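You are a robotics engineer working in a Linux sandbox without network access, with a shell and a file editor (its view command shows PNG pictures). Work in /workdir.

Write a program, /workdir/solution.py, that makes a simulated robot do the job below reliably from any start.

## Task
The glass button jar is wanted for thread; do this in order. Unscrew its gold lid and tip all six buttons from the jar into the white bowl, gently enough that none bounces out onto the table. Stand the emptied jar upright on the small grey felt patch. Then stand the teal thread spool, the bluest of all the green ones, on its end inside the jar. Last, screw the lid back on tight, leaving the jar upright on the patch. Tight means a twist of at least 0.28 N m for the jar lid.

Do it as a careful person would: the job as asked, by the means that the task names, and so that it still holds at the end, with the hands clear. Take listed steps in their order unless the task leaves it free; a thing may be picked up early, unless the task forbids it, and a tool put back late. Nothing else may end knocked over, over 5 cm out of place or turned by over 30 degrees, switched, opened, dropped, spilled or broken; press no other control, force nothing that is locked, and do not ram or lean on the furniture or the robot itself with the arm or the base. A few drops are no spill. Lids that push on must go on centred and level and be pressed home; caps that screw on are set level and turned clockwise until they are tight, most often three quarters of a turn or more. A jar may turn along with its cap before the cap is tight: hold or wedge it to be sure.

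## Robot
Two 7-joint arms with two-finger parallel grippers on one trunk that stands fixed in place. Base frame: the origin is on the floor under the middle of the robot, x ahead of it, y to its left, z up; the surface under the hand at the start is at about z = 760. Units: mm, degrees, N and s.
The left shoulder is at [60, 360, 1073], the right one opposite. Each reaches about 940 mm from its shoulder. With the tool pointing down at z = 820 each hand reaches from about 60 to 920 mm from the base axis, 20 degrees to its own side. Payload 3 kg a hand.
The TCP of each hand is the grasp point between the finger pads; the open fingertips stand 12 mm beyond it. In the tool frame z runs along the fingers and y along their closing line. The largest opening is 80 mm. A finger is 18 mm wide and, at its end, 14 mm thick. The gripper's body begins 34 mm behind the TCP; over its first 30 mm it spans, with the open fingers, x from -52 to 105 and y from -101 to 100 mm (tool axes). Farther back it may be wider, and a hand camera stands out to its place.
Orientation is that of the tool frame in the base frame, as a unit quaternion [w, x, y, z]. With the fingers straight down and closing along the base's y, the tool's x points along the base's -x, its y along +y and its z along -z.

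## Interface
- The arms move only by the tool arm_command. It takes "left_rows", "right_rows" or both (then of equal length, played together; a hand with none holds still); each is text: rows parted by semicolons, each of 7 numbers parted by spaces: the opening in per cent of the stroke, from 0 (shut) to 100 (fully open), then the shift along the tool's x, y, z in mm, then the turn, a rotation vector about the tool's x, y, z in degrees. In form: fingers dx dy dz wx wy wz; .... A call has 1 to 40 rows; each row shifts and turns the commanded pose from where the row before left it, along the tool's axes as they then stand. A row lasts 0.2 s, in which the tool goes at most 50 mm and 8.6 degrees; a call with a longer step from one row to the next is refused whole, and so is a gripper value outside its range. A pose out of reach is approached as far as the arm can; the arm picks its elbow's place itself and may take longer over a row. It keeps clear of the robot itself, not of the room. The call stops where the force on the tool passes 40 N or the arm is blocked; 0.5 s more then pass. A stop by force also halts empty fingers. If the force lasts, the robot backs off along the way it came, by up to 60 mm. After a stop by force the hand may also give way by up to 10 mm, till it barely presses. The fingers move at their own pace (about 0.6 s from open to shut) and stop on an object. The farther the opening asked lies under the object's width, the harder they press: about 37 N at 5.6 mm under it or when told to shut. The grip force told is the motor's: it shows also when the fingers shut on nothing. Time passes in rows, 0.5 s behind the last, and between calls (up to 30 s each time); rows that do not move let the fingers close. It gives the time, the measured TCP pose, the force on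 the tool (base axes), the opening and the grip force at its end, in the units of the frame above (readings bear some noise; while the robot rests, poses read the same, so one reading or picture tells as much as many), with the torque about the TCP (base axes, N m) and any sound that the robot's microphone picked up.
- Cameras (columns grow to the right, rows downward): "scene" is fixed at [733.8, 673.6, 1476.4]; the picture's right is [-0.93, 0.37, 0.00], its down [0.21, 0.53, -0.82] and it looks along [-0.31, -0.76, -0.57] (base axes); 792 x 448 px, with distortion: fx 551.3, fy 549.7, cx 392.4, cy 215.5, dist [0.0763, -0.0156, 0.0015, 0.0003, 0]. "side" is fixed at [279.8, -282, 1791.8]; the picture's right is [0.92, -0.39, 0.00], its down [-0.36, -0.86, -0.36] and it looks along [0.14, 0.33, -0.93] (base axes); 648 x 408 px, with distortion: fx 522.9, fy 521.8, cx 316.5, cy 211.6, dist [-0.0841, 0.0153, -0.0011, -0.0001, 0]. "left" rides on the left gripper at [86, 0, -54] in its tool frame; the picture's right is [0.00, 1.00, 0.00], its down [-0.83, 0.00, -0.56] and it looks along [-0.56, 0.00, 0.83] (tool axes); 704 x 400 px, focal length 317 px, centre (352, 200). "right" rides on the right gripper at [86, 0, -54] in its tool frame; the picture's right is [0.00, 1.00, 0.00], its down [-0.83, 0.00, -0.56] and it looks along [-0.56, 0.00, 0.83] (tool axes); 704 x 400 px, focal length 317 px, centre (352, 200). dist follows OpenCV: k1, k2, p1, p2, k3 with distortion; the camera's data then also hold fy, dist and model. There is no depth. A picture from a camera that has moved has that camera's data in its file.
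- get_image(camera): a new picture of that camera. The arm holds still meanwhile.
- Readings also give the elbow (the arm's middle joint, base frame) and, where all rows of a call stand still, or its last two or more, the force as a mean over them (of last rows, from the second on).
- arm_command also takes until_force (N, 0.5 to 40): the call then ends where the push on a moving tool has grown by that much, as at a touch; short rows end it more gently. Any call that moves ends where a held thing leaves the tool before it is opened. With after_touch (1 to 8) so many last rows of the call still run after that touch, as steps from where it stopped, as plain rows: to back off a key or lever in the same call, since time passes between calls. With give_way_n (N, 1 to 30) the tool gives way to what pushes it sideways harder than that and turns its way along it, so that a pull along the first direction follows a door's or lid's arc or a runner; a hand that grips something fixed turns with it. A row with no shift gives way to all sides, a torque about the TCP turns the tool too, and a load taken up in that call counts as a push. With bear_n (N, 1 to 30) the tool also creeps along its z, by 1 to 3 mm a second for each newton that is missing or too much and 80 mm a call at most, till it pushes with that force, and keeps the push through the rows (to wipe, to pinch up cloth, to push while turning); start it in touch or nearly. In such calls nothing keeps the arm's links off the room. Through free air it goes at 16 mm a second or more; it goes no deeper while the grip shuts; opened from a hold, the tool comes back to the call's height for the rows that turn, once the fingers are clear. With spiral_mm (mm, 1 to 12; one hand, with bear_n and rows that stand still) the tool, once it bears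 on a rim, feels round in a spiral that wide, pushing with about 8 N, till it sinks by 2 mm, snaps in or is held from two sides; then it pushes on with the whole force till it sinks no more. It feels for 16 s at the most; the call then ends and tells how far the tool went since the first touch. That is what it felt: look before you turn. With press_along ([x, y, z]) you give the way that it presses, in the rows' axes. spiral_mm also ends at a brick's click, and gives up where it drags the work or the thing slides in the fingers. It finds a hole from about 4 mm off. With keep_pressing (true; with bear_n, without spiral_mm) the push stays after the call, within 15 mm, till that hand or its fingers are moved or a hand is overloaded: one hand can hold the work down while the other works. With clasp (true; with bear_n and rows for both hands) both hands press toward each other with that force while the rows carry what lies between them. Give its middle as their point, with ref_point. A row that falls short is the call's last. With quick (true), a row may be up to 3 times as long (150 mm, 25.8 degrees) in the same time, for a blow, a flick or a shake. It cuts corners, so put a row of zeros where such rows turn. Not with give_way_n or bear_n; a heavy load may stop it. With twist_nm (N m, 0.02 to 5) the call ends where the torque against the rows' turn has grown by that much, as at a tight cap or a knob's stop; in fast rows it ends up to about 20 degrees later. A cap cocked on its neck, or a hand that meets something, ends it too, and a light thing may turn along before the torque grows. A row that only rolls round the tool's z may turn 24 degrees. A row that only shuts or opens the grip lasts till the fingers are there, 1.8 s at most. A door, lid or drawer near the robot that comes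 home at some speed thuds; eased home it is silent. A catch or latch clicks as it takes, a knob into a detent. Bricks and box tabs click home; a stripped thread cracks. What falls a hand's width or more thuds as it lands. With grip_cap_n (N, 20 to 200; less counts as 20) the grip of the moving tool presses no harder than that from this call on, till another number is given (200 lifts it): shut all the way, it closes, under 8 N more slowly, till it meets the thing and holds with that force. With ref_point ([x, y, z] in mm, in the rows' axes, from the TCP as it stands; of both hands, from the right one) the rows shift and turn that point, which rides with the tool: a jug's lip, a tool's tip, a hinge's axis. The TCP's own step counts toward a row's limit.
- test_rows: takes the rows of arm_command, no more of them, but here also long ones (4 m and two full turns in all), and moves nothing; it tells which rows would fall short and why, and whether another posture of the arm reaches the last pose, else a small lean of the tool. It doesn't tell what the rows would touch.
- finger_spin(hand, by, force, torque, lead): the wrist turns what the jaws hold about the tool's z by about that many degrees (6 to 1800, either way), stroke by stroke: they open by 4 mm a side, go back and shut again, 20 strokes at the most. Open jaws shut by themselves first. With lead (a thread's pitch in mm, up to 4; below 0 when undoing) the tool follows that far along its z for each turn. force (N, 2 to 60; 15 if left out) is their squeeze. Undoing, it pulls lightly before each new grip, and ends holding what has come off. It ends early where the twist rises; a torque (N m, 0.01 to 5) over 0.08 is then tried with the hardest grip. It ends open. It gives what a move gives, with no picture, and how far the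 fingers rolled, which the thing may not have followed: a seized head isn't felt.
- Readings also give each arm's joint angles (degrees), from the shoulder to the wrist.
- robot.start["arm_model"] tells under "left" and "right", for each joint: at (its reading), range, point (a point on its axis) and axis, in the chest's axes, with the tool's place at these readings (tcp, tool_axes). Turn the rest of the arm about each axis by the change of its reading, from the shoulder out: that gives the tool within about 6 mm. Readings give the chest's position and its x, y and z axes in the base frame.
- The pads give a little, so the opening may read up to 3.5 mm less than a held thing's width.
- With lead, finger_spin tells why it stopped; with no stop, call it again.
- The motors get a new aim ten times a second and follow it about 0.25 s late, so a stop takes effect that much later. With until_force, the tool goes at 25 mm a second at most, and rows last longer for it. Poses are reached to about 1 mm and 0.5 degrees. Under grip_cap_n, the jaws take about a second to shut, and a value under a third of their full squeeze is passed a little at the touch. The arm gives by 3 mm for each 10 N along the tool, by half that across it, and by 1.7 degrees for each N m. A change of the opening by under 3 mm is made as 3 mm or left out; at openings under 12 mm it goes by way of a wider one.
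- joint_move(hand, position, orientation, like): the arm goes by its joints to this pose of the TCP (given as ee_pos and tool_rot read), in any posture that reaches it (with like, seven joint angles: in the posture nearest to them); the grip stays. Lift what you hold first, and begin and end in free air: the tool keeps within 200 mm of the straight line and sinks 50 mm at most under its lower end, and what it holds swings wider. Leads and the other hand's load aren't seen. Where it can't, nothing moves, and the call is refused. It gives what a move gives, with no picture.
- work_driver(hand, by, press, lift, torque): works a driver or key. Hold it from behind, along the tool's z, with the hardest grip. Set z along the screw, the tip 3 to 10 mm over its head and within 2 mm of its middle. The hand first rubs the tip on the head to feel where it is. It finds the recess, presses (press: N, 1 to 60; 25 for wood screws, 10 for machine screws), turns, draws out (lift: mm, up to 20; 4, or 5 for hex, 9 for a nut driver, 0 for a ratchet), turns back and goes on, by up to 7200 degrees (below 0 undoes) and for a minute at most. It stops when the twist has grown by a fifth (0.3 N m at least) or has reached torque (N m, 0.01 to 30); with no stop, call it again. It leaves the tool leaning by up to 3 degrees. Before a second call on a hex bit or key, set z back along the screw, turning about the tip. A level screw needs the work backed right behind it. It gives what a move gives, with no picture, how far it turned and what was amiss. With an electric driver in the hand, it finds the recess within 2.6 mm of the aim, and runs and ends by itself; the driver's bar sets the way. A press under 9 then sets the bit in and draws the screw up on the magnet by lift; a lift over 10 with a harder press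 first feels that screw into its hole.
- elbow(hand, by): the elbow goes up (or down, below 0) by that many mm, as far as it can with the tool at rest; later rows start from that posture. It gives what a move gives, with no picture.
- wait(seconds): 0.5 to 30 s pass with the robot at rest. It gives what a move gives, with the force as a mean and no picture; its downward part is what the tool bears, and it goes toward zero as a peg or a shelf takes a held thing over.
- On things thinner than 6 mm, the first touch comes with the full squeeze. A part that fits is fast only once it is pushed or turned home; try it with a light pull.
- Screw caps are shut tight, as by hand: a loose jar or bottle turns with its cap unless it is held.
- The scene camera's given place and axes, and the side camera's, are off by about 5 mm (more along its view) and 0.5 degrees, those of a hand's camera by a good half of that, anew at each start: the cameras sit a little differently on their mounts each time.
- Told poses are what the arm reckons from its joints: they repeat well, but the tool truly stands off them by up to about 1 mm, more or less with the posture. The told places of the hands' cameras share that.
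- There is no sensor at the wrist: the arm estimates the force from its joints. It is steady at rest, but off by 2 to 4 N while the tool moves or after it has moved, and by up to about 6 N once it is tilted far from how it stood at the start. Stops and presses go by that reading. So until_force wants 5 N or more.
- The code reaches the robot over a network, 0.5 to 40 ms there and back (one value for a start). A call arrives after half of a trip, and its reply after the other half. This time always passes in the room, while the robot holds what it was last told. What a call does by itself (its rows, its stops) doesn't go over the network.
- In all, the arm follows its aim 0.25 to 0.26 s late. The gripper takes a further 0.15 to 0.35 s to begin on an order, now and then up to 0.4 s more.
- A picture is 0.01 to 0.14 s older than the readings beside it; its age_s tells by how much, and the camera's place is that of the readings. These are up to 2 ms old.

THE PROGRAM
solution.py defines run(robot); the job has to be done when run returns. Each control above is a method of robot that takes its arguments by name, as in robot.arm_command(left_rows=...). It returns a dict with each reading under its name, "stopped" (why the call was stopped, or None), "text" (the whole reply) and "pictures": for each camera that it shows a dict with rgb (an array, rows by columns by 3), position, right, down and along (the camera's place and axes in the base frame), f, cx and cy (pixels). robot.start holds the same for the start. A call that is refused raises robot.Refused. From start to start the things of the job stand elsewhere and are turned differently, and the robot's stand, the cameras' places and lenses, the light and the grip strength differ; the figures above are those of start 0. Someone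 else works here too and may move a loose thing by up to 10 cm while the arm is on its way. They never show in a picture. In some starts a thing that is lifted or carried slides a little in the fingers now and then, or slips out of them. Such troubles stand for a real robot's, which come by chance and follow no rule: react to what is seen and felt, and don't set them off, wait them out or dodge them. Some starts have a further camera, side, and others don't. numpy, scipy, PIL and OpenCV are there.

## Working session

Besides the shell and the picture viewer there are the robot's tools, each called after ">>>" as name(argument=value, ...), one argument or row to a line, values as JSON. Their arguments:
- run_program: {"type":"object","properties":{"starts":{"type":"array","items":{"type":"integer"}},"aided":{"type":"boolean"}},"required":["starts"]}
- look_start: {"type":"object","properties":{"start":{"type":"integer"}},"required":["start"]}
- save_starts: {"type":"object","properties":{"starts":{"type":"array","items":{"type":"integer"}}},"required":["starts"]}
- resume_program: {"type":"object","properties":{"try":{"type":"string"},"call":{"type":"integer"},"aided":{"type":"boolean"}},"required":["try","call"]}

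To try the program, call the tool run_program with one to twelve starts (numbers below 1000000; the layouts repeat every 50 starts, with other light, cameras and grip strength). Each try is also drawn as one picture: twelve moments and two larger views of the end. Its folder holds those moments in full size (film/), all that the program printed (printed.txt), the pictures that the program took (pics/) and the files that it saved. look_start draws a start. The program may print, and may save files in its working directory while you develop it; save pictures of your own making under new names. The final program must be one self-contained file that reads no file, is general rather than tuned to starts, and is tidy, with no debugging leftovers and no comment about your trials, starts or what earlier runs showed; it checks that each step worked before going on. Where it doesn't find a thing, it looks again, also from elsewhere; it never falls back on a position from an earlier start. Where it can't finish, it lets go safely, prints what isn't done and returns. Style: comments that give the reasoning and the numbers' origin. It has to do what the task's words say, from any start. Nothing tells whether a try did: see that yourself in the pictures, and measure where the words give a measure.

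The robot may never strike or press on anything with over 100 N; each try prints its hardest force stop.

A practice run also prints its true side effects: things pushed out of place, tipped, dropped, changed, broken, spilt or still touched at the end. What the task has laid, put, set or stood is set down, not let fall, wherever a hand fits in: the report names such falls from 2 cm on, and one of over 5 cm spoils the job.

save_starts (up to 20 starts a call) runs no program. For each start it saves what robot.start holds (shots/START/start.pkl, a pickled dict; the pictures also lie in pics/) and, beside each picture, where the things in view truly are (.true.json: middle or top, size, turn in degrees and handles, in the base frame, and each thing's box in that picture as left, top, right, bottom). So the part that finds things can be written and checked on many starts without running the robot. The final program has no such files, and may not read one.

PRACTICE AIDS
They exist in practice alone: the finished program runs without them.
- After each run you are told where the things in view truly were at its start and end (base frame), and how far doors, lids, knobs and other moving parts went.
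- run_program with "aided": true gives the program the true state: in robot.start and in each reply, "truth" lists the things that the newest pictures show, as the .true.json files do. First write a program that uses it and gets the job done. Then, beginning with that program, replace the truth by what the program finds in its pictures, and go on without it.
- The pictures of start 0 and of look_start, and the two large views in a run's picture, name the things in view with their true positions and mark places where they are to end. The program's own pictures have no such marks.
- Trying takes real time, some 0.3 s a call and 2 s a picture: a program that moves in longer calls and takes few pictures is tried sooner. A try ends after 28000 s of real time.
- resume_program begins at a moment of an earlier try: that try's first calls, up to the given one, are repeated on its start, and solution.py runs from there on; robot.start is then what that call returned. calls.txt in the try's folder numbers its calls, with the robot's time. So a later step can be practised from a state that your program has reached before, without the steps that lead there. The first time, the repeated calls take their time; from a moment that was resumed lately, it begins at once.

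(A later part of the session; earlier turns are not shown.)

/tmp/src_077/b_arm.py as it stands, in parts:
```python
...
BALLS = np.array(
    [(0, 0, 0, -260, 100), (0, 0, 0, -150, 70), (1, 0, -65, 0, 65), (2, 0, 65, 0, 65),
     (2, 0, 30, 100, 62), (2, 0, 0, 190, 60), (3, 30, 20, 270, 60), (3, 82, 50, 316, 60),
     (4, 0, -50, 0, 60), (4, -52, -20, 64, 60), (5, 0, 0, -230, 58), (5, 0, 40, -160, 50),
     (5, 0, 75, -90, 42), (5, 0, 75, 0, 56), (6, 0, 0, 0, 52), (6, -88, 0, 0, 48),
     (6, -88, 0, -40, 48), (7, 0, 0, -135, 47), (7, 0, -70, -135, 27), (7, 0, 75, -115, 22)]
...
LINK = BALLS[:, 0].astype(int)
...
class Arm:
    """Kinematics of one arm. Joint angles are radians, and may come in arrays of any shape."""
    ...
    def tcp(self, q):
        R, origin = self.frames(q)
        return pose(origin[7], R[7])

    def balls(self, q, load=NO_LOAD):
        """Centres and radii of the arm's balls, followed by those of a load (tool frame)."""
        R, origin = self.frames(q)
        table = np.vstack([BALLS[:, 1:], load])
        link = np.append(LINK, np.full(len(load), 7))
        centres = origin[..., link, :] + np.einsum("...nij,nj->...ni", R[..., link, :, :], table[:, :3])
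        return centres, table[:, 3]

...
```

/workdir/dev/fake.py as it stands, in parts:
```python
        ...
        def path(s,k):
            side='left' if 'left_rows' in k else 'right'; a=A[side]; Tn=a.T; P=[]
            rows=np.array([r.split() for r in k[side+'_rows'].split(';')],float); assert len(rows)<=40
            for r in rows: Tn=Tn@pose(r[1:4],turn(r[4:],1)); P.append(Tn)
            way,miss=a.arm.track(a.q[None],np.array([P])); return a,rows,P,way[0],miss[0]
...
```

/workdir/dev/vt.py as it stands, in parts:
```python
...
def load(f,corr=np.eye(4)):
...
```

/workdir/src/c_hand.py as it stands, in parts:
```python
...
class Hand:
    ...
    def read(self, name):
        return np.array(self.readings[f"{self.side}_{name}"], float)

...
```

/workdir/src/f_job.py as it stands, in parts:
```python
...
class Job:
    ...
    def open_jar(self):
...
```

>>> run_program(
  starts=[420,421,422,423,424,425,426,427,428,429],
)

```text
start 420: the program ran to its end; ended at 458 s after 316 calls; force stops 0; side effects: none; picture: runs/102_start420/film.png
truly, at the start (base frame, mm): button jar middle [385.0, 275.0, 809.0], turned -82.0 degrees; damping bowl middle [306.0, -10.0, 786.0], turned 39.0 degrees; button middle [396.0, 283.0, 766.0], turned -42.0 degrees; button middle [398.0, 270.0, 769.0], turned 38.0 degrees; button middle [383.0, 289.0, 769.0], turned 78.0 degrees; button middle [374.0, 266.0, 769.0], turned 118.0 degrees; felt patch middle [357.0, 172.0, 761.0], turned -137.0 degrees; thread spool middle [758.0, 139.0, 778.0], turned 31.0 degrees; snap press lever middle [762.0, -210.0, 1070.0], turned to -0.0 degrees (shut 0.0, open 32.0); jar lid middle [385.0, 275.0, 854.0], turned -82.0 degrees; leaf green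 thread spool middle [640.0, 69.0, 777.0], turned 33.0 degrees; taped bottle green thread spool middle [609.0, 116.0, 777.0], turned 34.0 degrees; taped bottle green thread spool middle [636.0, 136.0, 777.0], turned 34.0 degrees; snap fastener middle [698.0, -101.0, 766.0], turned -90.0 degrees; handwheel middle [705.0, 581.0, 975.0], turned to -0.0 degrees (shut 0.0, open 360.0); jade green thread spool middle [695.0, 107.0, 778.0], turned 32.0 degrees
truly, at the end (base frame, mm): button jar middle [356.0, 174.0, 812.0], turned -117.0 degrees; damping bowl middle [306.0, -10.0, 786.0], turned 39.0 degrees; button middle [296.0, -20.0, 772.0], turned -26.0 degrees; button middle [326.0, -7.0, 775.0], turned -103.0 degrees; button middle [322.0, -26.0, 775.0], turned -50.0 degrees; button middle [305.0, -23.0, 769.0], turned 28.0 degrees; button middle [315.0, 7.0, 769.0], turned 88.0 degrees; button middle [325.0, -14.0, 771.0], turned 66.0 degrees; felt patch middle [361.0, 170.0, 761.0], turned -137.0 degrees; thread spool middle [357.0, 174.0, 795.0], turned -165.0 degrees; jar lid middle [356.0, 174.0, 857.0], turned 109.0 degrees; handwheel middle [705.0, 581.0, 975.0], turned to -0.0 degrees (shut 0.0, open 360.0)
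truly, parts that move: snap press lever turns from 0 (shut) to 32 (open) degrees: -0 at the start, -0 to -0 on the way, -0 at the end; handwheel turns from 0 (shut) to 360 (open) degrees: -0 at the start, -0 to -0 on the way, -0 at the end; press ram slides from 0 (shut) to 39 (open) mm: -0 at the start, -0 to -0 on the way, -0 at the end; lint roller drum turns from 0 (shut) to 360 (open) degrees: 0 at the start, 0 to 0 on the way, 0 at the end
The lid is tightened to about 0.62 N m.
Done.

start 421: the program ran to its end; ended at 489 s after 324 calls; force stops 0; side effects: none; picture: runs/102_start421/film.png
truly, at the start (base frame, mm): button jar middle [313.0, 31.0, 809.0], turned 43.0 degrees; damping bowl middle [373.0, -102.0, 786.0], turned 14.0 degrees; button middle [316.0, 17.0, 766.0], turned 123.0 degrees; button middle [310.0, 44.0, 769.0], turned 163.0 degrees; felt patch middle [328.0, 460.0, 761.0], turned 114.0 degrees; thread spool middle [758.0, 139.0, 778.0], turned 31.0 degrees; snap press lever middle [762.0, -210.0, 1070.0], turned to -0.0 degrees (shut 0.0, open 32.0); handwheel middle [705.0, 581.0, 975.0], turned to -0.0 degrees (shut 0.0, open 360.0); stitch length dial middle [644.0, 651.0, 978.0], turned to -20.0 degrees (shut -60.0, open 60.0); bobbin winder shaft middle [695.0, 640.0, 1039.0], turned to 0.0 degrees (shut 0.0, open 360.0); bobbin winder lever middle [687.0, 692.0, 1043.0], slid to 0.0 (shut 0.0, open 20.0); lint roller middle [619.0, 396.0, 785.0], turned 1.0 degrees; stitch pattern dial middle [644.0, 651.0, 895.0], turned to -60.0 degrees (shut -60.0, open 60.0); press ram middle [822.0, -210.0, 922.0], slid to -0.0 (shut 0.0, open 39.0); felt patch middle [571.0, 485.0, 761.0], turned -85.0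 degrees; moss green thread spool middle [568.0, 278.0, 775.0], turned 34.0 degrees
truly, at the end (base frame, mm): button jar middle [326.0, 460.0, 812.0], turned 123.0 degrees; damping bowl middle [373.0, -102.0, 786.0], turned 14.0 degrees; button middle [392.0, -97.0, 772.0], turned 6.0 degrees; button middle [387.0, -109.0, 769.0], turned 149.0 degrees; button middle [359.0, -90.0, 769.0], turned -49.0 degrees; button middle [371.0, -122.0, 774.0], turned -172.0 degrees; button middle [375.0, -121.0, 771.0], turned -146.0 degrees; button middle [381.0, -86.0, 772.0], turned -137.0 degrees; felt patch middle [328.0, 462.0, 761.0], turned 114.0 degrees; thread spool middle [327.0, 464.0, 795.0], turned -163.0 degrees; jar lid middle [326.0, 460.0, 857.0], turned -28.0 degrees; stitch length dial middle [644.0, 651.0, 978.0], turned to -20.0 degrees (shut -60.0, open 60.0); bobbin winder shaft middle [695.0, 640.0, 1039.0], turned to 0.0 degrees (shut 0.0, open 360.0); bobbin winder lever middle [687.0, 692.0, 1043.0], slid to 0.0 (shut 0.0, open 20.0); handwheel middle [705.0, 581.0, 975.0], turned to -0.0 degrees (shut 0.0, open 360.0)
truly, parts that move: snap press lever turns from 0 (shut) to 32 (open) degrees: -0 at the start, -0 to -0 on the way, -0 at the end; handwheel turns from 0 (shut) to 360 (open) degrees: -0 at the start, -0 to -0 on the way, -0 at the end; stitch length dial turns from -60 (shut) to 60 (open) degrees: -20 at the start, -20 to -20 on the way, -20 at the end; bobbin winder shaft turns from 0 (shut) to 360 (open) degrees: 0 at the start, 0 to 0 on the way, 0 at the end; bobbin winder lever slides from 0 (shut) to 20 (open) mm: 0 at the start, 0 to 0 on the way, 0 at the end; stitch pattern dial turns from -60 (shut) to 60 (open) degrees: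 -60 at the start, -60 to -60 on the way, -60 at the end; press ram slides from 0 (shut) to 39 (open) mm: -0 at the start, -0 to -0 on the way, -0 at the end; power switch slides from 0 (shut) to 22 (open) mm: 0 at the start, 0 to 0 on the way, 0 at the end
The lid is tightened to about 0.95 N m.
Done.

start 422: the program ran to its end; ended at 604 s after 406 calls; force stops 0; side effects: none; picture: runs/102_start422/film.png
truly, at the start (base frame, mm): button jar middle [306.0, 187.0, 809.0], turned 6.0 degrees; damping bowl middle [492.0, -317.0, 786.0], turned 75.0 degrees; button middle [320.0, 188.0, 766.0], turned 6.0 degrees; button middle [298.0, 198.0, 766.0], turned 46.0 degrees; button middle [300.0, 174.0, 766.0], turned 86.0 degrees; button middle [312.0, 200.0, 769.0], turned 126.0 degrees; button middle [292.0, 186.0, 769.0], turned 166.0 degrees; button middle [314.0, 176.0, 769.0], turned -154.0 degrees; felt patch middle [499.0, 272.0, 761.0], turned -151.0 degrees; thread spool middle [808.0, 139.0, 778.0], turned 31.0 degrees; bobbin winder shaft middle [745.0, 640.0, 1039.0], turned to 0.0 degrees (shut 0.0, open 360.0); stitch length dial middle [694.0, 651.0, 978.0], turned to -20.0 degrees (shut -60.0, open 60.0); handwheel middle [755.0, 581.0, 975.0], turned to -0.0 degrees (shut 0.0, open 360.0); snap press lever middle [812.0, -210.0, 1070.0], turned to -0.0 degrees (shut 0.0, open 32.0); bobbin winder lever middle [737.0, 692.0, 1043.0], slid to 0.0 (shut 0.0, open 20.0); stitch pattern dial middle [694.0, 651.0, 895.0], turned to -60.0 degrees (shut -60.0, open 60.0)
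truly, at the end (base frame, mm): button jar middle [498.0, 272.0, 812.0], turned 4.0 degrees; damping bowl middle [492.0, -317.0, 786.0], turned 75.0 degrees; button middle [478.0, -312.0, 772.0], turned 42.0 degrees; button middle [502.0, -332.0, 777.0], turned -55.0 degrees; button middle [507.0, -334.0, 773.0], turned 178.0 degrees; button middle [475.0, -322.0, 769.0], turned -54.0 degrees; button middle [494.0, -336.0, 769.0], turned -33.0 degrees; button middle [499.0, -314.0, 769.0], turned 27.0 degrees; felt patch middle [501.0, 274.0, 761.0], turned -151.0 degrees; thread spool middle [499.0, 271.0, 795.0], turned 174.0 degrees; jar lid middle [498.0, 272.0, 857.0], turned -126.0 degrees
truly, parts that move: bobbin winder shaft turns from 0 (shut) to 360 (open) degrees: 0 at the start, 0 to 0 on the way, 0 at the end; stitch length dial turns from -60 (shut) to 60 (open) degrees: -20 at the start, -20 to -20 on the way, -20 at the end; handwheel turns from 0 (shut) to 360 (open) degrees: -0 at the start, -0 to -0 on the way, -0 at the end; snap press lever turns from 0 (shut) to 32 (open) degrees: -0 at the start, -0 to -0 on the way, -0 at the end; bobbin winder lever slides from 0 (shut) to 20 (open) mm: 0 at the start, 0 to 0 on the way, 0 at the end; stitch pattern dial turns from -60 (shut) to 60 (open) degrees: -60 at the start, -60 to -60 on the way, -60 at the end; press ram slides from 0 (shut) to 39 (open) mm: -0 at the start, -0 to -0 on the way, -0 at the end
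While tipping the buttons into the bowl: the jar slid in the fingers
While tipping the buttons into the bowl: the right hand was stopped: stopped in row 11 (right hand): the held thing left the tool; the commanded pose is now the measured one
The lid is tightened to about 0.74 N m.
Done.

start 423: the program ran to its end; ended at 536 s after 370 calls; force stops 0; side effects: none; picture: runs/102_start423/film.png
truly, at the start (base frame, mm): button jar middle [539.0, -38.0, 809.0], turned 82.0 degrees; damping bowl middle [305.0, -301.0, 786.0], turned -179.0 degrees; button middle [541.0, -24.0, 766.0], turned 82.0 degrees; button middle [526.0, -43.0, 766.0], turned 122.0 degrees; button middle [550.0, -47.0, 766.0], turned 162.0 degrees; button middle [528.0, -29.0, 769.0], turned -158.0 degrees; button middle [537.0, -52.0, 769.0], turned -118.0 degrees; button middle [552.0, -33.0, 769.0], turned -78.0 degrees; felt patch middle [354.0, 54.0, 761.0], turned 52.0 degrees; thread spool middle [758.0, 139.0, 778.0], turned 31.0 degrees; snap press lever middle [762.0, -210.0, 1070.0], turned to -0.0 degrees (shut 0.0, open 32.0); handwheel middle [705.0, 581.0, 975.0], turned to -0.0 degrees (shut 0.0, open 360.0); jar lid middle [539.0, -38.0, 854.0], turned 82.0 degrees; forest green thread spool middle [596.0, 295.0, 775.0], turned 33.0 degrees; moss green thread spool middle [568.0, 278.0, 775.0], turned 34.0 degrees; forest green thread spool middle [628.0, 208.0, 775.0], turned 33.0 degrees
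truly, at the end (base frame, mm): button jar middle [358.0, 54.0, 812.0], turned -129.0 degrees; damping bowl middle [305.0, -301.0, 786.0], turned -179.0 degrees; button middle [292.0, -313.0, 771.0], turned -93.0 degrees; button middle [320.0, -294.0, 769.0], turned 154.0 degrees; button middle [314.0, -284.0, 772.0], turned 125.0 degrees; button middle [313.0, -320.0, 773.0], turned -15.0 degrees; button middle [312.0, -317.0, 769.0], turned 38.0 degrees; button middle [293.0, -287.0, 769.0], turned 58.0 degrees; felt patch middle [355.0, 55.0, 761.0], turned 52.0 degrees; thread spool middle [358.0, 54.0, 795.0], turned 152.0 degrees; stitch length dial middle [644.0, 651.0, 978.0], turned to -20.0 degrees (shut -60.0, open 60.0); handwheel middle [705.0, 581.0, 975.0], turned to -0.0 degrees (shut 0.0, open 360.0)
truly, parts that move: snap press lever turns from 0 (shut) to 32 (open) degrees: -0 at the start, -0 to -0 on the way, -0 at the end; handwheel turns from 0 (shut) to 360 (open) degrees: -0 at the start, -0 to -0 on the way, -0 at the end; press ram slides from 0 (shut) to 39 (open) mm: -0 at the start, -0 to -0 on the way, -0 at the end; stitch length dial turns from -60 (shut) to 60 (open) degrees: -20 at the start, -20 to -20 on the way, -20 at the end; stitch pattern dial turns from -60 (shut) to 60 (open) degrees: -60 at the start, -60 to -60 on the way, -60 at the end; lint roller drum turns from 0 (shut) to 360 (open) degrees: 0 at the start, 0 to 0 on the way, 0 at the end; bobbin winder shaft turns from 0 (shut) to 360 (open) degrees: 0 at the start, 0 to 0 on the way, 0 at the end; bobbin winder lever slides from 0 (shut) to 20 (open) mm: 0 at the start, 0 to 0 on the way, 0 at the end
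While screwing the lid on: the right arm was stopped: stopped (left hand): the arm was blocked; the commanded pose is now the measured one
The lid is tightened to about 0.73 N m.
Done.

start 424: the program ran to its end; ended at 555 s after 363 calls; force stops 0; side effects: none; picture: runs/102_start424/film.png
truly, at the start (base frame, mm): button jar middle [325.0, 137.0, 809.0], turned -151.0 degrees; damping bowl middle [356.0, -237.0, 786.0], turned 76.0 degrees; button middle [337.0, 130.0, 766.0], turned -111.0 degrees; button middle [325.0, 123.0, 769.0], turned -31.0 degrees; button middle [337.0, 144.0, 769.0], turned 9.0 degrees; button middle [313.0, 144.0, 769.0], turned 49.0 degrees; felt patch middle [276.0, -45.0, 761.0], turned 172.0 degrees; thread spool middle [758.0, 39.0, 778.0], turned 31.0 degrees; snap press lever middle [762.0, -310.0, 1070.0], turned to -0.0 degrees (shut 0.0, open 32.0); bobbin winder shaft middle [695.0, 540.0, 1039.0], turned to 0.0 degrees (shut 0.0, open 360.0); handwheel middle [705.0, 481.0, 975.0], turned to -0.0 degrees (shut 0.0, open 360.0); stitch length dial middle [644.0, 551.0, 978.0], turned to -20.0 degrees (shut -60.0, open 60.0); bobbin winder lever middle [687.0, 592.0, 1043.0], slid to 0.0 (shut 0.0, open 20.0); stitch pattern dial middle [644.0, 551.0, 895.0], turned to -60.0 degrees (shut -60.0, open 60.0); press ram middle [822.0, -310.0, 922.0], slid to -0.0 (shut 0.0, open 39.0); leaf green thread spool middle [640.0, -31.0, 777.0], turned 33.0 degrees
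truly, at the end (base frame, mm): button jar middle [274.0, -45.0, 812.0], turned -68.0 degrees; damping bowl middle [356.0, -237.0, 786.0], turned 76.0 degrees; button middle [350.0, -219.0, 773.0], turned -25.0 degrees; button middle [347.0, -245.0, 769.0], turned -15.0 degrees; button middle [337.0, -239.0, 773.0], turned 90.0 degrees; button middle [342.0, -253.0, 775.0], turned -154.0 degrees; button middle [350.0, -224.0, 771.0], turned 155.0 degrees; button middle [364.0, -254.0, 771.0], turned 114.0 degrees; felt patch middle [277.0, -43.0, 761.0], turned 172.0 degrees; thread spool middle [264.0, -44.0, 795.0], turned 173.0 degrees; stitch length dial middle [644.0, 551.0, 978.0], turned to -20.0 degrees (shut -60.0, open 60.0); bobbin winder lever middle [687.0, 592.0, 1043.0], slid to 0.0 (shut 0.0, open 20.0); bobbin winder shaft middle [695.0, 540.0, 1039.0], turned to 0.0 degrees (shut 0.0, open 360.0); stitch pattern dial middle [644.0, 551.0, 895.0], turned to -60.0 degrees (shut -60.0, open 60.0); handwheel middle [705.0, 481.0, 975.0], turned to -0.0 degrees (shut 0.0, open 360.0)
truly, parts that move: snap press lever turns from 0 (shut) to 32 (open) degrees: -0 at the start, -0 to -0 on the way, -0 at the end; bobbin winder shaft turns from 0 (shut) to 360 (open) degrees: 0 at the start, 0 to 0 on the way, 0 at the end; handwheel turns from 0 (shut) to 360 (open) degrees: -0 at the start, -0 to -0 on the way, -0 at the end; stitch length dial turns from -60 (shut) to 60 (open) degrees: -20 at the start, -20 to -20 on the way, -20 at the end; bobbin winder lever slides from 0 (shut) to 20 (open) mm: 0 at the start, 0 to 0 on the way, 0 at the end; stitch pattern dial turns from -60 (shut) to 60 (open) degrees: -60 at the start, -60 to -60 on the way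, -60 at the end; press ram slides from 0 (shut) to 39 (open) mm: -0 at the start, -0 to -0 on the way, -0 at the end; speed slider slides from 0 (shut) to 40 (open) mm: 0 at the start, 0 to 0 on the way, 0 at the end
The lid is tightened to about 0.66 N m.
Done.

start 425: the program ran to its end; ended at 466 s after 321 calls; force stops 0; side effects: none; picture: runs/102_start425/film.png
truly, at the start (base frame, mm): button jar middle [282.0, -114.0, 809.0], turned 142.0 degrees; damping bowl middle [388.0, -323.0, 786.0], turned -27.0 degrees; button middle [280.0, -128.0, 766.0], turned -178.0 degrees; button middle [269.0, -119.0, 769.0], turned -98.0 degrees; button middle [293.0, -122.0, 769.0], turned -58.0 degrees; felt patch middle [413.0, 164.0, 761.0], turned -43.0 degrees; thread spool middle [708.0, 89.0, 778.0], turned 31.0 degrees; snap press lever middle [712.0, -260.0, 1070.0], turned to -0.0 degrees (shut 0.0, open 32.0); tailors chalk middle [502.0, -319.0, 763.0], turned -70.0 degrees; sticky tape roll middle [642.0, -333.0, 805.0], turned -8.0 degrees; tape dispenser middle [620.0, -330.0, 787.0], turned -8.0 degrees; jar lid middle [282.0, -114.0, 854.0], turned 142.0 degrees; sponge middle [615.0, -420.0, 776.0]; press ram middle [772.0, -260.0, 922.0], slid to -0.0 (shut 0.0, open 39.0); taped bottle green thread spool middle [559.0, 66.0, 777.0], turned 34.0 degrees; taped bottle green thread spool middle [586.0, 86.0, 777.0], turned 34.0 degrees
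truly, at the end (base frame, mm): button jar middle [415.0, 163.0, 812.0], turned 171.0 degrees; damping bowl middle [388.0, -323.0, 786.0], turned -27.0 degrees; button middle [389.0, -344.0, 774.0], turned -106.0 degrees; button middle [373.0, -338.0, 775.0], turned 149.0 degrees; button middle [408.0, -333.0, 774.0], turned -27.0 degrees; button middle [375.0, -337.0, 769.0], turned -174.0 degrees; button middle [391.0, -321.0, 769.0], turned 42.0 degrees; button middle [399.0, -341.0, 771.0], turned -35.0 degrees; felt patch middle [412.0, 164.0, 761.0], turned -43.0 degrees; thread spool middle [415.0, 162.0, 795.0], turned 154.0 degrees; stitch length dial middle [594.0, 601.0, 978.0], turned to -20.0 degrees (shut -60.0, open 60.0); bobbin winder shaft middle [645.0, 590.0, 1039.0], turned to 0.0 degrees (shut 0.0, open 360.0); bobbin winder lever middle [637.0, 642.0, 1043.0], slid to 0.0 (shut 0.0, open 20.0); handwheel middle [655.0, 531.0, 975.0], turned to -0.0 degrees (shut 0.0, open 360.0); stitch pattern dial middle [594.0, 601.0, 895.0], turned to -60.0 degrees (shut -60.0, open 60.0); linen square middle [504.0, -623.0, 773.0], its own corners [[370.0, -502.0, 773.0], [379.0, -739.0, 774.0], [621.0, -736.0, 773.0], [614.0, -499.0, 774.0]], 100% lying open
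truly, parts that move: snap press lever turns from 0 (shut) to 32 (open) degrees: -0 at the start, -0 to -0 on the way, -0 at the end; press ram slides from 0 (shut) to 39 (open) mm: -0 at the start, -0 to -0 on the way, -0 at the end; handwheel turns from 0 (shut) to 360 (open) degrees: -0 at the start, -0 to -0 on the way, -0 at the end; bobbin winder shaft turns from 0 (shut) to 360 (open) degrees: 0 at the start, 0 to 0 on the way, 0 at the end; stitch length dial turns from -60 (shut) to 60 (open) degrees: -20 at the start, -20 to -20 on the way, -20 at the end; bobbin winder lever slides from 0 (shut) to 20 (open) mm: 0 at the start, 0 to 0 on the way, 0 at the end; stitch pattern dial turns from -60 (shut) to 60 (open) degrees: -60 at the start, -60 to -60 on the way, -60 at the end; lint roller drum turns from 0 (shut) to 360 (open) degrees: 0 at the start, 0 to 0 on the way, 0 at the end
The lid is tightened to about 0.65 N m.
Done.

start 426: the program ran to its end; ended at 488 s after 323 calls; force stops 0; side effects: none; picture: runs/102_start426/film.png
truly, at the start (base frame, mm): button jar middle [531.0, 84.0, 809.0], turned 157.0 degrees; damping bowl middle [418.0, -197.0, 786.0], turned -122.0 degrees; button middle [518.0, 89.0, 766.0], turned 157.0 degrees; button middle [533.0, 70.0, 766.0], turned -163.0 degrees; button middle [542.0, 92.0, 766.0], turned -123.0 degrees; button middle [520.0, 76.0, 769.0], turned -83.0 degrees; button middle [544.0, 79.0, 769.0], turned -43.0 degrees; button middle [529.0, 98.0, 769.0], turned -3.0 degrees; felt patch middle [403.0, 350.0, 761.0], turned 170.0 degrees; thread spool middle [808.0, 139.0, 778.0], turned 31.0 degrees; snap press lever middle [812.0, -210.0, 1070.0], turned to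 -0.0 degrees (shut 0.0, open 32.0); jar lid middle [531.0, 84.0, 854.0], turned 157.0 degrees; handwheel middle [755.0, 581.0, 975.0], turned to -0.0 degrees (shut 0.0, open 360.0); lint roller middle [669.0, 396.0, 785.0], turned 1.0 degrees; press ram middle [872.0, -210.0, 922.0], slid to -0.0 (shut 0.0, open 39.0); bobbin winder shaft middle [745.0, 640.0, 1039.0], turned to 0.0 degrees (shut 0.0, open 360.0)
truly, at the end (base frame, mm): button jar middle [407.0, 349.0, 812.0], turned -123.0 degrees; damping bowl middle [418.0, -197.0, 786.0], turned -122.0 degrees; button middle [413.0, -215.0, 772.0], turned -132.0 degrees; button middle [400.0, -202.0, 774.0], turned -79.0 degrees; button middle [418.0, -216.0, 769.0], turned -44.0 degrees; button middle [415.0, -184.0, 769.0], turned 20.0 degrees; button middle [432.0, -203.0, 771.0], turned 179.0 degrees; felt patch middle [402.0, 351.0, 761.0], turned 171.0 degrees; thread spool middle [407.0, 349.0, 795.0], turned -168.0 degrees; jar lid middle [407.0, 349.0, 857.0], turned 35.0 degrees
truly, parts that move: snap press lever turns from 0 (shut) to 32 (open) degrees: -0 at the start, -0 to -0 on the way, -0 at the end; handwheel turns from 0 (shut) to 360 (open) degrees: -0 at the start, -0 to -0 on the way, -0 at the end; press ram slides from 0 (shut) to 39 (open) mm: -0 at the start, -0 to -0 on the way, -0 at the end; bobbin winder shaft turns from 0 (shut) to 360 (open) degrees: 0 at the start, 0 to 0 on the way, 0 at the end; lint roller drum turns from 0 (shut) to 360 (open) degrees: 0 at the start, 0 to 0 on the way, 0 at the end; stitch length dial turns from -60 (shut) to 60 (open) degrees: -20 at the start, -20 to -20 on the way, -20 at the end; stitch pattern dial turns from -60 (shut) to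 60 (open) degrees: -60 at the start, -60 to -60 on the way, -60 at the end
The lid is tightened to about 0.65 N m.
Done.

start 427: the program ran to its end; ended at 495 s after 326 calls; force stops 0; side effects: none; picture: runs/102_start427/film.png
truly, at the start (base frame, mm): button jar middle [489.0, 27.0, 809.0], turned -142.0 degrees; damping bowl middle [340.0, -347.0, 786.0], turned 149.0 degrees; button middle [478.0, 18.0, 766.0], turned -142.0 degrees; button middle [502.0, 22.0, 766.0], turned -102.0 degrees; button middle [491.0, 13.0, 769.0], turned -22.0 degrees; button middle [500.0, 35.0, 769.0], turned 18.0 degrees; felt patch middle [326.0, 133.0, 761.0], turned 19.0 degrees; thread spool middle [758.0, 89.0, 778.0], turned 31.0 degrees; snap press lever middle [762.0, -260.0, 1070.0], turned to -0.0 degrees (shut 0.0, open 32.0); press ram middle [822.0, -260.0, 922.0], slid to -0.0 (shut 0.0, open 39.0); handwheel middle [705.0, 531.0, 975.0], turned to -0.0 degrees (shut 0.0, open 360.0); sticky tape roll middle [692.0, -333.0, 805.0], turned -8.0 degrees; lint roller middle [619.0, 346.0, 785.0], turned 1.0 degrees; forest green thread spool middle [596.0, 245.0, 775.0], turned 33.0 degrees; moss green thread spool middle [568.0, 228.0, 775.0], turned 34.0 degrees; stitch length dial middle [644.0, 601.0, 978.0], turned to -20.0 degrees (shut -60.0, open 60.0)
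truly, at the end (base frame, mm): button jar middle [326.0, 135.0, 812.0], turned -148.0 degrees; damping bowl middle [340.0, -347.0, 786.0], turned 149.0 degrees; button middle [331.0, -357.0, 769.0], turned -44.0 degrees; button middle [353.0, -369.0, 772.0], turned 148.0 degrees; button middle [365.0, -342.0, 773.0], turned 45.0 degrees; button middle [331.0, -365.0, 774.0], turned -73.0 degrees; button middle [344.0, -348.0, 771.0], turned -65.0 degrees; button middle [348.0, -327.0, 771.0], turned -76.0 degrees; felt patch middle [326.0, 135.0, 761.0], turned 19.0 degrees; thread spool middle [327.0, 136.0, 795.0], turned 173.0 degrees; stitch pattern dial middle [644.0, 601.0, 895.0], turned to -60.0 degrees (shut -60.0, open 60.0); handwheel middle [705.0, 531.0, 975.0], turned to -0.0 degrees (shut 0.0, open 360.0)
truly, parts that move: snap press lever turns from 0 (shut) to 32 (open) degrees: -0 at the start, -0 to -0 on the way, -0 at the end; press ram slides from 0 (shut) to 39 (open) mm: -0 at the start, -0 to -0 on the way, -0 at the end; handwheel turns from 0 (shut) to 360 (open) degrees: -0 at the start, -0 to -0 on the way, -0 at the end; stitch length dial turns from -60 (shut) to 60 (open) degrees: -20 at the start, -20 to -20 on the way, -20 at the end; bobbin winder shaft turns from 0 (shut) to 360 (open) degrees: 0 at the start, 0 to 0 on the way, 0 at the end; lint roller drum turns from 0 (shut) to 360 (open) degrees: 0 at the start, 0 to 0 on the way, 0 at the end; stitch pattern dial turns from -60 (shut) to 60 (open) degrees: -60 at the start, -60 to -60 on the way, -60 at the end
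The lid is tightened to about 0.67 N m.
Done.

start 428: the program ran to its end; ended at 461 s after 317 calls; force stops 0; side effects: none; picture: runs/102_start428/film.png
truly, at the start (base frame, mm): button jar middle [559.0, -152.0, 809.0], turned 107.0 degrees; damping bowl middle [392.0, -94.0, 786.0], turned -55.0 degrees; button middle [555.0, -139.0, 766.0], turned 107.0 degrees; button middle [550.0, -162.0, 766.0], turned 147.0 degrees; button middle [572.0, -155.0, 766.0], turned -173.0 degrees; button middle [546.0, -149.0, 769.0], turned -133.0 degrees; button middle [563.0, -165.0, 769.0], turned -93.0 degrees; button middle [568.0, -142.0, 769.0], turned -53.0 degrees; felt patch middle [454.0, 141.0, 761.0], turned -156.0 degrees; thread spool middle [758.0, 89.0, 778.0], turned 31.0 degrees; jar lid middle [559.0, -152.0, 854.0], turned 107.0 degrees; snap press lever middle [762.0, -260.0, 1070.0], turned to -0.0 degrees (shut 0.0, open 32.0); moss green thread spool middle [568.0, 228.0, 775.0], turned 34.0 degrees; forest green thread spool middle [596.0, 245.0, 775.0], turned 33.0 degrees; forest green thread spool middle [628.0, 158.0, 775.0], turned 33.0 degrees; forest green thread spool middle [601.0, 144.0, 775.0], turned 33.0 degrees
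truly, at the end (base frame, mm): button jar middle [452.0, 141.0, 812.0], turned 166.0 degrees; damping bowl middle [392.0, -94.0, 786.0], turned -55.0 degrees; button middle [386.0, -93.0, 772.0], turned -81.0 degrees; button middle [397.0, -105.0, 775.0], turned 92.0 degrees; button middle [363.0, -91.0, 774.0], turned -85.0 degrees; button middle [393.0, -113.0, 771.0], turned -79.0 degrees; button middle [382.0, -100.0, 769.0], turned -54.0 degrees; button middle [408.0, -97.0, 769.0], turned 71.0 degrees; felt patch middle [454.0, 142.0, 761.0], turned -156.0 degrees; thread spool middle [452.0, 140.0, 795.0], turned -123.0 degrees; stitch length dial middle [644.0, 601.0, 978.0], turned to -20.0 degrees (shut -60.0, open 60.0); bobbin winder shaft middle [695.0, 590.0, 1039.0], turned to 0.0 degrees (shut 0.0, open 360.0); bobbin winder lever middle [687.0, 642.0, 1043.0], slid to 0.0 (shut 0.0, open 20.0); stitch pattern dial middle [644.0, 601.0, 895.0], turned to -60.0 degrees (shut -60.0, open 60.0); handwheel middle [705.0, 531.0, 975.0], turned to -0.0 degrees (shut 0.0, open 360.0)
truly, parts that move: snap press lever turns from 0 (shut) to 32 (open) degrees: -0 at the start, -0 to -0 on the way, -0 at the end; stitch length dial turns from -60 (shut) to 60 (open) degrees: -20 at the start, -20 to -20 on the way, -20 at the end; handwheel turns from 0 (shut) to 360 (open) degrees: -0 at the start, -0 to -0 on the way, -0 at the end; bobbin winder shaft turns from 0 (shut) to 360 (open) degrees: 0 at the start, 0 to 0 on the way, 0 at the end; press ram slides from 0 (shut) to 39 (open) mm: -0 at the start, -0 to -0 on the way, -0 at the end; lint roller drum turns from 0 (shut) to 360 (open) degrees: 0 at the start, 0 to 0 on the way, 0 at the end; bobbin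 winder lever slides from 0 (shut) to 20 (open) mm: 0 at the start, 0 to 0 on the way, 0 at the end; stitch pattern dial turns from -60 (shut) to 60 (open) degrees: -60 at the start, -60 to -60 on the way, -60 at the end
The lid is tightened to about 0.79 N m.
Done.

start 429: the program ran to its end; ended at 495 s after 338 calls; force stops 0; side effects: none; picture: runs/102_start429/film.png
truly, at the start (base frame, mm): button jar middle [555.0, -187.0, 809.0], turned 169.0 degrees; damping bowl middle [484.0, 15.0, 786.0], turned 119.0 degrees; button middle [541.0, -184.0, 766.0], turned 169.0 degrees; button middle [559.0, -200.0, 766.0], turned -151.0 degrees; button middle [546.0, -198.0, 769.0], turned -71.0 degrees; button middle [569.0, -190.0, 769.0], turned -31.0 degrees; button middle [550.0, -174.0, 769.0], turned 9.0 degrees; felt patch middle [447.0, 200.0, 761.0], turned 47.0 degrees; thread spool middle [758.0, 89.0, 778.0], turned 31.0 degrees; snap press lever middle [762.0, -260.0, 1070.0], turned to -0.0 degrees (shut 0.0, open 32.0); jar lid middle [555.0, -187.0, 854.0], turned 169.0 degrees; press ram middle [822.0, -260.0, 922.0], slid to -0.0 (shut 0.0, open 39.0); sticky tape roll middle [692.0, -333.0, 805.0], turned -8.0 degrees; tape dispenser middle [670.0, -330.0, 787.0], turned -8.0 degrees; tailors chalk middle [552.0, -319.0, 763.0], turned -70.0 degrees; snap fastener middle [691.0, -193.0, 766.0], turned -90.0 degrees
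truly, at the end (base frame, mm): button jar middle [449.0, 198.0, 812.0], turned 174.0 degrees; damping bowl middle [484.0, 15.0, 786.0], turned 119.0 degrees; button middle [470.0, 3.0, 769.0], turned -179.0 degrees; button middle [471.0, 25.0, 769.0], turned -100.0 degrees; button middle [493.0, -2.0, 769.0], turned 87.0 degrees; button middle [468.0, 4.0, 772.0], turned -90.0 degrees; button middle [490.0, -3.0, 772.0], turned 81.0 degrees; button middle [474.0, 29.0, 772.0], turned 34.0 degrees; felt patch middle [450.0, 201.0, 761.0], turned 47.0 degrees; thread spool middle [449.0, 197.0, 795.0], turned -166.0 degrees; jar lid middle [449.0, 198.0, 857.0], turned -106.0 degrees
truly, parts that move: snap press lever turns from 0 (shut) to 32 (open) degrees: -0 at the start, -0 to -0 on the way, -0 at the end; press ram slides from 0 (shut) to 39 (open) mm: -0 at the start, -0 to -0 on the way, -0 at the end; handwheel turns from 0 (shut) to 360 (open) degrees: -0 at the start, -0 to -0 on the way, -0 at the end; bobbin winder shaft turns from 0 (shut) to 360 (open) degrees: 0 at the start, 0 to 0 on the way, 0 at the end; stitch length dial turns from -60 (shut) to 60 (open) degrees: -20 at the start, -20 to -20 on the way, -20 at the end; lint roller drum turns from 0 (shut) to 360 (open) degrees: 0 at the start, 0 to 0 on the way, 0 at the end
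The lid is tightened to about 0.77 N m.
Done.
```

```bash
cd /workdir && n=$(grep "STOP.*blocked" runs/102_start423/log.txt | head -1 | awk '{print $1}'); ./lg 102_start423 $((n-22)) $((n+3)) "find_\|fit_" | tail -24; grep "STOP.*blocked" runs/102_start423/log.txt | cut -c90-400; awk -v n=$n '$1>=n-5 && $1<=n+3' runs/102_start423/poses.txt | cut -c1-220; grep -c "rock_jar" runs/102_start42*/log.txt | tr '\n' ' '; grep "spool_in_jar ->\|keep_spool" runs/102_start424/log.txt | cut -c1-100
```

```text
 240 351.6 pick_lid 
 240 351.6 see_lid 
 242 354.1 shot 242_see_lid_left.pkl
 242 354.1 <see_lid [447.8 169. 775.] 
 243 355.3 left.fingers 80 opening 79.9 
 246 358.3 shot 246_pick_lid_left.pkl
 247 359.3 descend left T[448.2 170.9 775.8] z[-21 -37 -91] 3
 248 361.3 left.feel T[448.2 170.9 775.8] z[-21 -37 -91] -> False T[448.2 170.4 776.3] z[-21 -37 -90] 
 248 361.3 take left lid T[447.8 170.1 775.]  54
 250 365.6 lid_hand_over [5]
 252 366.9 <lid_hand_over -> [5] 
 253 366.9 shot 253_close_jar_left.pkl
 253 366.9 hold_jar [14]
 254 367.7 right.fingers 80 opening 79.4 
 256 371.4 REFUSED joint_move it found no way there; nothing moved gap 98 (start 162 end 108) links 7 4
 257 372.8 STOP joint_move stopped (left hand): the arm was blocked; the commanded pose is now the measured one F [0.4, -0.4, 0.0] [0.2, -0.6, -3.4]
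 257 372.8 !! hold_jar the right arm was stopped: stopped (left hand): the arm was blocked; the commanded pose is now the measured one
 257 372.8 !! close_jar the right arm was stopped: stopped (left hand): the arm was blocked; the commanded pose is now the measured one
 257 372.8 let_go 
 257 372.8 free_worker 
 257 372.8 on_neck 
 257 372.8 <on_neck -> False 
 258 374.1 put_aside left [8]
 259 375.9 set_down left T[495.3 90.9 776.5] z[-14 -40 -90]
ose is now the measured one F [0.4, -0.4, 0.0] [0.2, -0.6, -3.4]
254 arm_c L [380.8,54.8,944.7] o53.5 F[0.4,-1.3,0.2] M[0.2,0.18,0.16] q[60,-3,-24,142,30,51,-125] R [299.7,-499.7,1150.0] o79.4 F[0.9,-2.0,-1.2] M[0.23,0.03,0.15] q[-15,-35,-10,137,-7,102,-2]
255 joint L [380.8,55.1,944.7] o53.5 F[1.6,-0.4,1.5] M[0.14,0.21,0.17] q[60,-3,-24,142,30,51,-125] R [404.0,-321.9,1204.5] o79.4 F[0.4,-1.8,-2.5] M[0.13,-0.11,0.19] q[18,-35,-1,132,-18,90,-9]
256 joint L [380.8,54.9,944.7] o53.5 F[1.1,-0.5,0.9] M[0.18,0.15,0.22] q[60,-3,-24,142,30,51,-125] R [334.9,-65.7,1283.9] o79.4 F[1.3,1.2,-3.9] M[-0.34,-0.22,-0.29] q[54,-35,5,127,-30,79,-15]
257 joint L [379.5,56.5,943.4] o53.5 F[0.4,-0.4,0.0] M[0.16,0.16,0.17] q[60,-3,-23,142,30,51,-125] R [219.9,23.0,1150.9] o79.4 F[0.2,-0.6,-3.4] M[-0.16,-0.41,0.03] q[71,-20,12,131,-35,85,-10]
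258 arm_c L [381.2,56.2,984.6] o53.5 F[1.5,-1.1,-0.2] M[0.05,0.28,0.08] q[59,-8,-23,141,26,55,-120] R [222.6,20.7,1152.9] o79.4 F[-0.7,-1.2,-3.1] M[-0.3,-0.37,0.12] q[70,-20,12,130,-34,85,-10]
259 joint L [495.2,90.4,821.4] o52.9 F[1.0,0.2,0.2] M[0.04,0.17,-0.15] q[35,21,-6,132,53,35,-128] R [222.8,20.8,1152.9] o79.4 F[-1.8,-0.7,-3.6] M[-0.31,-0.36,0.08] q[70,-20,12,130,-34,85,-10]
260 arm_c L [495.4,91.3,791.9] o52.9 F[0.3,0.4,1.4] M[-0.06,0.01,0.12] q[33,26,-4,131,57,32,-132] R [222.4,20.8,1153.0] o79.4 F[-1.9,-0.2,-3.8] M[-0.34,-0.35,0.03] q[70,-20,12,130,-34,85,-10]
runs/102_start420/log.txt:0 runs/102_start421/log.txt:0 runs/102_start422/log.txt:0 runs/102_start423/log.txt:0 runs/102_start424/log.txt:1 runs/102_start425/log.txt:0 runs/102_start426/log.txt:0 runs/102_start427/log.txt:0 runs/102_start428/log.txt:0 runs/102_start429/log.txt:0  226  340.7   keep_spool_upright 
 233  349.9     <spool_in_jar -> 4.76  
 269  411.6     <spool_in_jar -> 1.17  
 271  412.5   keep_spool_upright 
 275  414.4     <spool_in_jar -> 1.15  
```

```bash
cd /workdir && awk '$1>=254 && $1<=257' runs/102_start423/log.txt | cut -c1-330; sed -n 24,46p dev/dbg.py | cut -c1-240; cat > /tmp/m.py <<'EOF'
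import sys,pickle,glob,re
sys.path.insert(0,'/workdir')
G={'__name__':'x'}; exec('\n'.join(open(f).read() for f in sorted(glob.glob('/workdir/src/*.py'))),G); globals().update({k:v for k,v in G.items() if k[:2]!='__'})
class U(pickle.Unpickler):
    def find_class(s,m,n):
        return G[n] if n in G and not m.startswith('numpy') else super().find_class(m,n)
d,hands,world,start=U(open(glob.glob('runs/102_start423/state_*open_jar.st')[0],'rb')).load()
st=dict(pickle.load(open('shots/0/start.pkl','rb')),**start)
L,R=Arm(st,'left'),Arm(st,'right')
ql=np.radians([60,-3,-24,142,30,51,-125]); b,rb=L.balls(ql)
a0,a1=np.radians([54,-35,5,127,-30,79,-15]),np.radians([71,-20,12,131,-35,85,-10])
for s in (0,.5,1,1.3):
    a,ra=R.balls(a0+s*(a1-a0)); D=np.linalg.norm(a[:,None]-b,axis=-1)-ra[:,None]-rb; i=np.unravel_index(D.argmin(),D.shape)
    print(s,D.min().round(),BALLS[i[0]],BALLS[i[1]],a[i[0]].round(),b[i[1]].round())
print(pickle.load(open('runs/102_start423/jms.pk','rb'))[-45:][:0], [(i,x) for i,x in enumerate(pickle.load(open('runs/102_start423/jms.pk','rb'))) if int(x[0].split()[1])<60])
EOF
python3 /tmp/m.py
```

```text
 254  367.7     right.fingers 80 -> None opening 79.4 
 256  371.4     REFUSED joint_move it found no way there; nothing moved gap 98 (start 162 end 108) links 7 4
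 257  372.8     STOP joint_move stopped (left hand): the arm was blocked; the commanded pose is now the measured one F [0.4, -0.4, 0.0] [0.2, -0.6, -3.4]
 257  372.8     !! try_travel the right arm was stopped: stopped (left hand): the arm was blocked; the commanded pose is now the measured one
 257  372.8     !! hold_jar the right arm was stopped: stopped (left hand): the arm was blocked; the commanded pose is now the measured one
 257  372.8   !! close_jar the right arm was stopped: stopped (left hand): the arm was blocked; the commanded pose is now the measured one
 257  372.8 let_go 
 257  372.8   free_worker 
 257  372.8     on_neck 
 257  372.8     <on_neck -> False  
            def g(**kw):
                S['calls'] += 1
                if k == 'joint_move' and S['job'] is not None:
                    h = getattr(S['job'], kw['hand']); qs = np.linspace(h.q, np.radians(kw['like']), 12)
                    a, ra = h.arm.balls(qs); b, rb = h.other.arm.balls(h.other.q)
                    G = np.linalg.norm(a[:, :, None] - b, axis=-1) - ra[:, None] - rb
                    i = np.unravel_index(G.argmin(), G.shape); S['jm'] = 'gap %.0f (start %.0f end %.0f) links %d %d' % (G.min(), G[0].min(), G[-1].min(), LINK[i[1]], LINK[i[2]])
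                    jm = (kw['hand'], h.q, np.radians(kw['like']), h.other.q)
                    S.setdefault('jms', []).append([jm, False]); pickle.dump(S['jms'], open('jms.pk', 'wb'))
                try: r = f(**kw)
                except robot.Refused as e:
                    S['calls'] -= 1; log('REFUSED', k, str(e)[:200], S.get('jm'))
                    if k == 'joint_move' and S.get('jms'): S['jms'].pop(); pickle.dump(S['jms'], open('jms.pk', 'wb'))
                    raise
                S['t'] = r.get('t', S['t']); S['last'] = r
                if 'left_ee_pos' in r and k != 'test_rows': print(S['calls'], k[:5], *[f"{h[0].upper()} {r[h + '_ee_pos']} o{r[h + '_opening']} F{r[h + '_force']} M{r[h + '_moment']} q{[round(x) for x in r[h + '_joint angles']]}".replace(',
                if k == 'get_image': take_truth(r)
                if k == 'test_rows':
                    if 'fall short' in r['text']: log('test_rows:', r['text'][:160].replace('\n', ' '))
                elif r.get('stopped'): log('STOP', k, str(r['stopped'])[:150], 'F', r['left_force'], r['right_force'])
                for line in r['text'].split('\n'):
                    if k != 'test_rows' and any(w in line for w in ('sound', 'heard', 'out of reach', 'thud', 'click')): log('TEXT', line[:160])
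                return r
0 164.0 [ 7.  0. 47. -8. 22.] [ 6.  0.  0.  0. 52.] [ 296.  -60. 1267.] [ 369.  138. 1156.]
0.5 109.0 [  7.   0. -47.  -8.  22.] [ 6.  0.  0.  0. 52.] [ 320.  -10. 1251.] [ 369.  138. 1156.]
1 78.0 [   7.    0.  -70. -135.   27.] [   5.    0.    0. -230.   58.] [ 197.   79. 1291.] [ 249.  229. 1330.]
1.3 99.0 [   7.    0.  -70. -135.   27.] [   5.    0.    0. -230.   58.] [ 146.  102. 1246.] [ 249.  229. 1330.]Traceback (most recent call last):
  File "/tmp/m.py", line 15, in <module>
    print(pickle.load(open('runs/102_start423/jms.pk','rb'))[-45:][:0], [(i,x) for i,x in enumerate(pickle.load(open('runs/102_start423/jms.pk','rb'))) if int(x[0].split()[1])<60])
                                                                                                                                                               ^^^^^^^^^^
AttributeError: 'tuple' object has no attribute 'split'
```

```bash
cd /workdir && python3 - <<'EOF'
s=open('/tmp/m.py').read()
s=s[:s.index("ql=np")]+'''
J=pickle.load(open('runs/102_start423/jms.pk','rb'))
for i,((side,q0,q1,qo),_) in enumerate(J):
    if side=='right' and abs(np.degrees(qo)-[60,-3,-24,142,30,51,-125]).max()<3:
        b,rb=L.balls(qo); a,ra=R.balls(np.linspace(q0,q1,20)); D=np.linalg.norm(a[:,:,None]-b,axis=-1)-ra[:,None]-rb; k=np.unravel_index(D.argmin(),D.shape)
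        print(i,np.degrees(q0).round(),np.degrees(q1).round(),R.tcp(q1)[:3,3].round(),D.min().round(),k[0],BALLS[k[1]],BALLS[k[2]])
'''
open('/tmp/m.py','w').write(s)
EOF
python3 /tmp/m.py; grep -c "" runs/102_start423/calls.txt; grep -l "blocked" runs/*/printed.txt; ls runs/102_start423/film
```

```text
87 [-15. -35. -10. 137.  -7. 102.  -2.] [ 19. -35.  -2. 132. -18.  91.  -9.] [ 404. -322. 1204.] 293.0 19 [  7.   0.  80. -54.  24.] [   7.    0.   75. -115.   22.]
88 [ 18. -35.  -1. 132. -18.  90.  -9.] [ 53. -35.   6. 127. -30.  79. -16.] [ 336.  -66. 1284.] 161.0 19 [ 7.  0. 47. -8. 22.] [ 6.  0.  0.  0. 52.]
89 [ 54. -35.   5. 127. -30.  79. -15.] [ 84.  -6.  10. 131. -67.  75. -20.] [ 187.  133. 1106.] 31.0 13 [  7.   0. -80. -90.  24.] [   5.    0.    0. -230.   58.]
109 [-34. -34.   5. 137.  -1. 102. -10.] [  5. -23.   7. 148. -12. 111. -10.] [ 257. -370. 1059.] 250.0 19 [ 5.  0. 75.  0. 56.] [   7.    0.   75. -115.   22.]
110 [  5. -23.   7. 148. -12. 112. -10.] [ 43. -11.   9. 159. -23. 121. -10.] [ 190. -334. 1037.] 113.0 17 [  6. -88.   0. -40.  48.] [  7. -34.   0. -60.  22.]
111 [ 42. -11.  10. 160. -23. 121. -11.] [ 60.   6.   9. 150. -58. 103. -14.] [ 323. -186.  975.] 69.0 19 [   7.    0.  -70. -135.   27.] [  7. -34.   0. -60.  22.]
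112 [ 59.   6.  11. 150. -58. 103. -14.] [ 77.  23.  10. 140. -93.  85. -17.] [275.  54. 876.] 22.0 11 [  7.   0. -80. -54.  24.] [  7.   0. -47.  -8.  22.]
368
runs/102_start423/printed.txt
00_0s.png
01_29s.png
02_54s.png
03_77s.png
04_101s.png
05_133s.png
06_180s.png
07_234s.png
08_290s.png
09_361s.png
10_450s.png
11_536s.png
```

```bash
cd /workdir && python3 - <<'EOF'
s=open('/tmp/m.py').read()
s=s[:s.index("d,hands,world")]+'''
out=[];N=0;runs=0
for f in sorted(glob.glob('runs/*/jms.pk')):
    sts=glob.glob(f[:-6]+'state_*.st')
    if not sts: continue
    d,hands,world,start=U(open(sts[0],'rb')).load()
    if start.get('arm_model') is None: continue
    st=dict(pickle.load(open('shots/0/start.pkl','rb')),**start); A={s:Arm(st,s) for s in ('left','right')}; runs+=1
    for (side,q0,q1,qo),_ in pickle.load(open(f,'rb')):
        N+=1
        b,rb=A['left' if side=='right' else 'right'].balls(qo); a,ra=A[side].balls(np.linspace(q0,q1,12)); D=(np.linalg.norm(a[:,:,None]-b,axis=-1)-ra[:,None]-rb)[:,:,LINK<7]
        k=np.unravel_index(D.argmin(),D.shape)
        if D.min()<60: out.append((f[5:-7],side[0],int(D.min()),int(min(D[0].min(),D[-1].min())),int(LINK[k[1]]),int(LINK[k[2]])))
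print(runs,N,len(out)); print(np.histogram([o[2] for o in out],[-50,0,10,20,30,40,50,60])[0]); print([o for o in out if o[2]<40][-45:])
'''
open('/tmp/m2.py','w').write(s)
EOF
python3 /tmp/m2.py
```

```text
224 23948 895
[  1   6  37  63 163 341 284]
[('079_start209', 'r', 23, 66, 6, 1), ('079_start213', 'r', 39, 39, 5, 1), ('079_start213', 'r', 39, 39, 5, 1), ('079_start251', 'l', 38, 39, 7, 6), ('079_start260', 'r', 31, 42, 6, 1), ('079_start260', 'r', 11, 11, 7, 0), ('079_start261', 'r', 20, 63, 6, 1), ('079_start261', 'r', 19, 63, 6, 1), ('079_start261', 'r', 17, 64, 6, 1), ('079_start261', 'r', 19, 64, 6, 1), ('079_start281', 'r', 38, 43, 6, 1), ('079_start281', 'r', 36, 43, 6, 1), ('079_start289', 'r', 38, 38, 6, 0), ('087_start311', 'l', 17, 26, 6, 2), ('087_start311', 'l', 19, 20, 6, 2), ('087_start311', 'l', 31, 31, 6, 2), ('087_start311', 'l', 5, 31, 6, 2), ('087_start311', 'r', 16, 63, 6, 1), ('087_start311', 'r', 19, 62, 6, 1), ('087_start311', 'r', 17, 64, 6, 1), ('087_start311', 'r', 19, 64, 6, 1), ('087_start311', 'r', 39, 39, 7, 0), ('090_start209', 'l', 36, 36, 6, 5), ('090_start209', 'l', 36, 36, 6, 5), ('090_start209', 'l', 28, 28, 6, 5), ('090_start209', 'l', 28, 28, 6, 5), ('090_start209', 'l', 23, 23, 6, 5), ('090_start209', 'l', 23, 23, 6, 5), ('090_start209', 'l', 6, 116, 7, 5), ('090_start209', 'l', 21, 21, 6, 5), ('090_start209', 'l', 20, 20, 6, 5), ('090_start209', 'l', 34, 34, 7, 2), ('090_start209', 'l', 33, 34, 7, 2), ('092_start209', 'l', 31, 31, 5, 2), ('097_start209', 'l', 20, 20, 5, 2), ('100_start417', 'r', 32, 99, 7, 5), ('101_start410', 'r', 8, 8, 7, 0), ('101_start419', 'r', 27, 27, 7, 0), ('102_start420', 'r', 30, 30, 7, 0), ('102_start421', 'r', 21, 21, 7, 0), ('102_start423', 'r', 19, 75, 7, 6), ('102_start423', 'r', 31, 92, 7, 6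), ('102_start424', 'l', 34, 59, 7, 5), ('102_start424', 'r', 21, 43, 6, 5), ('102_start427', 'r', 25, 85, 7, 6)]
```

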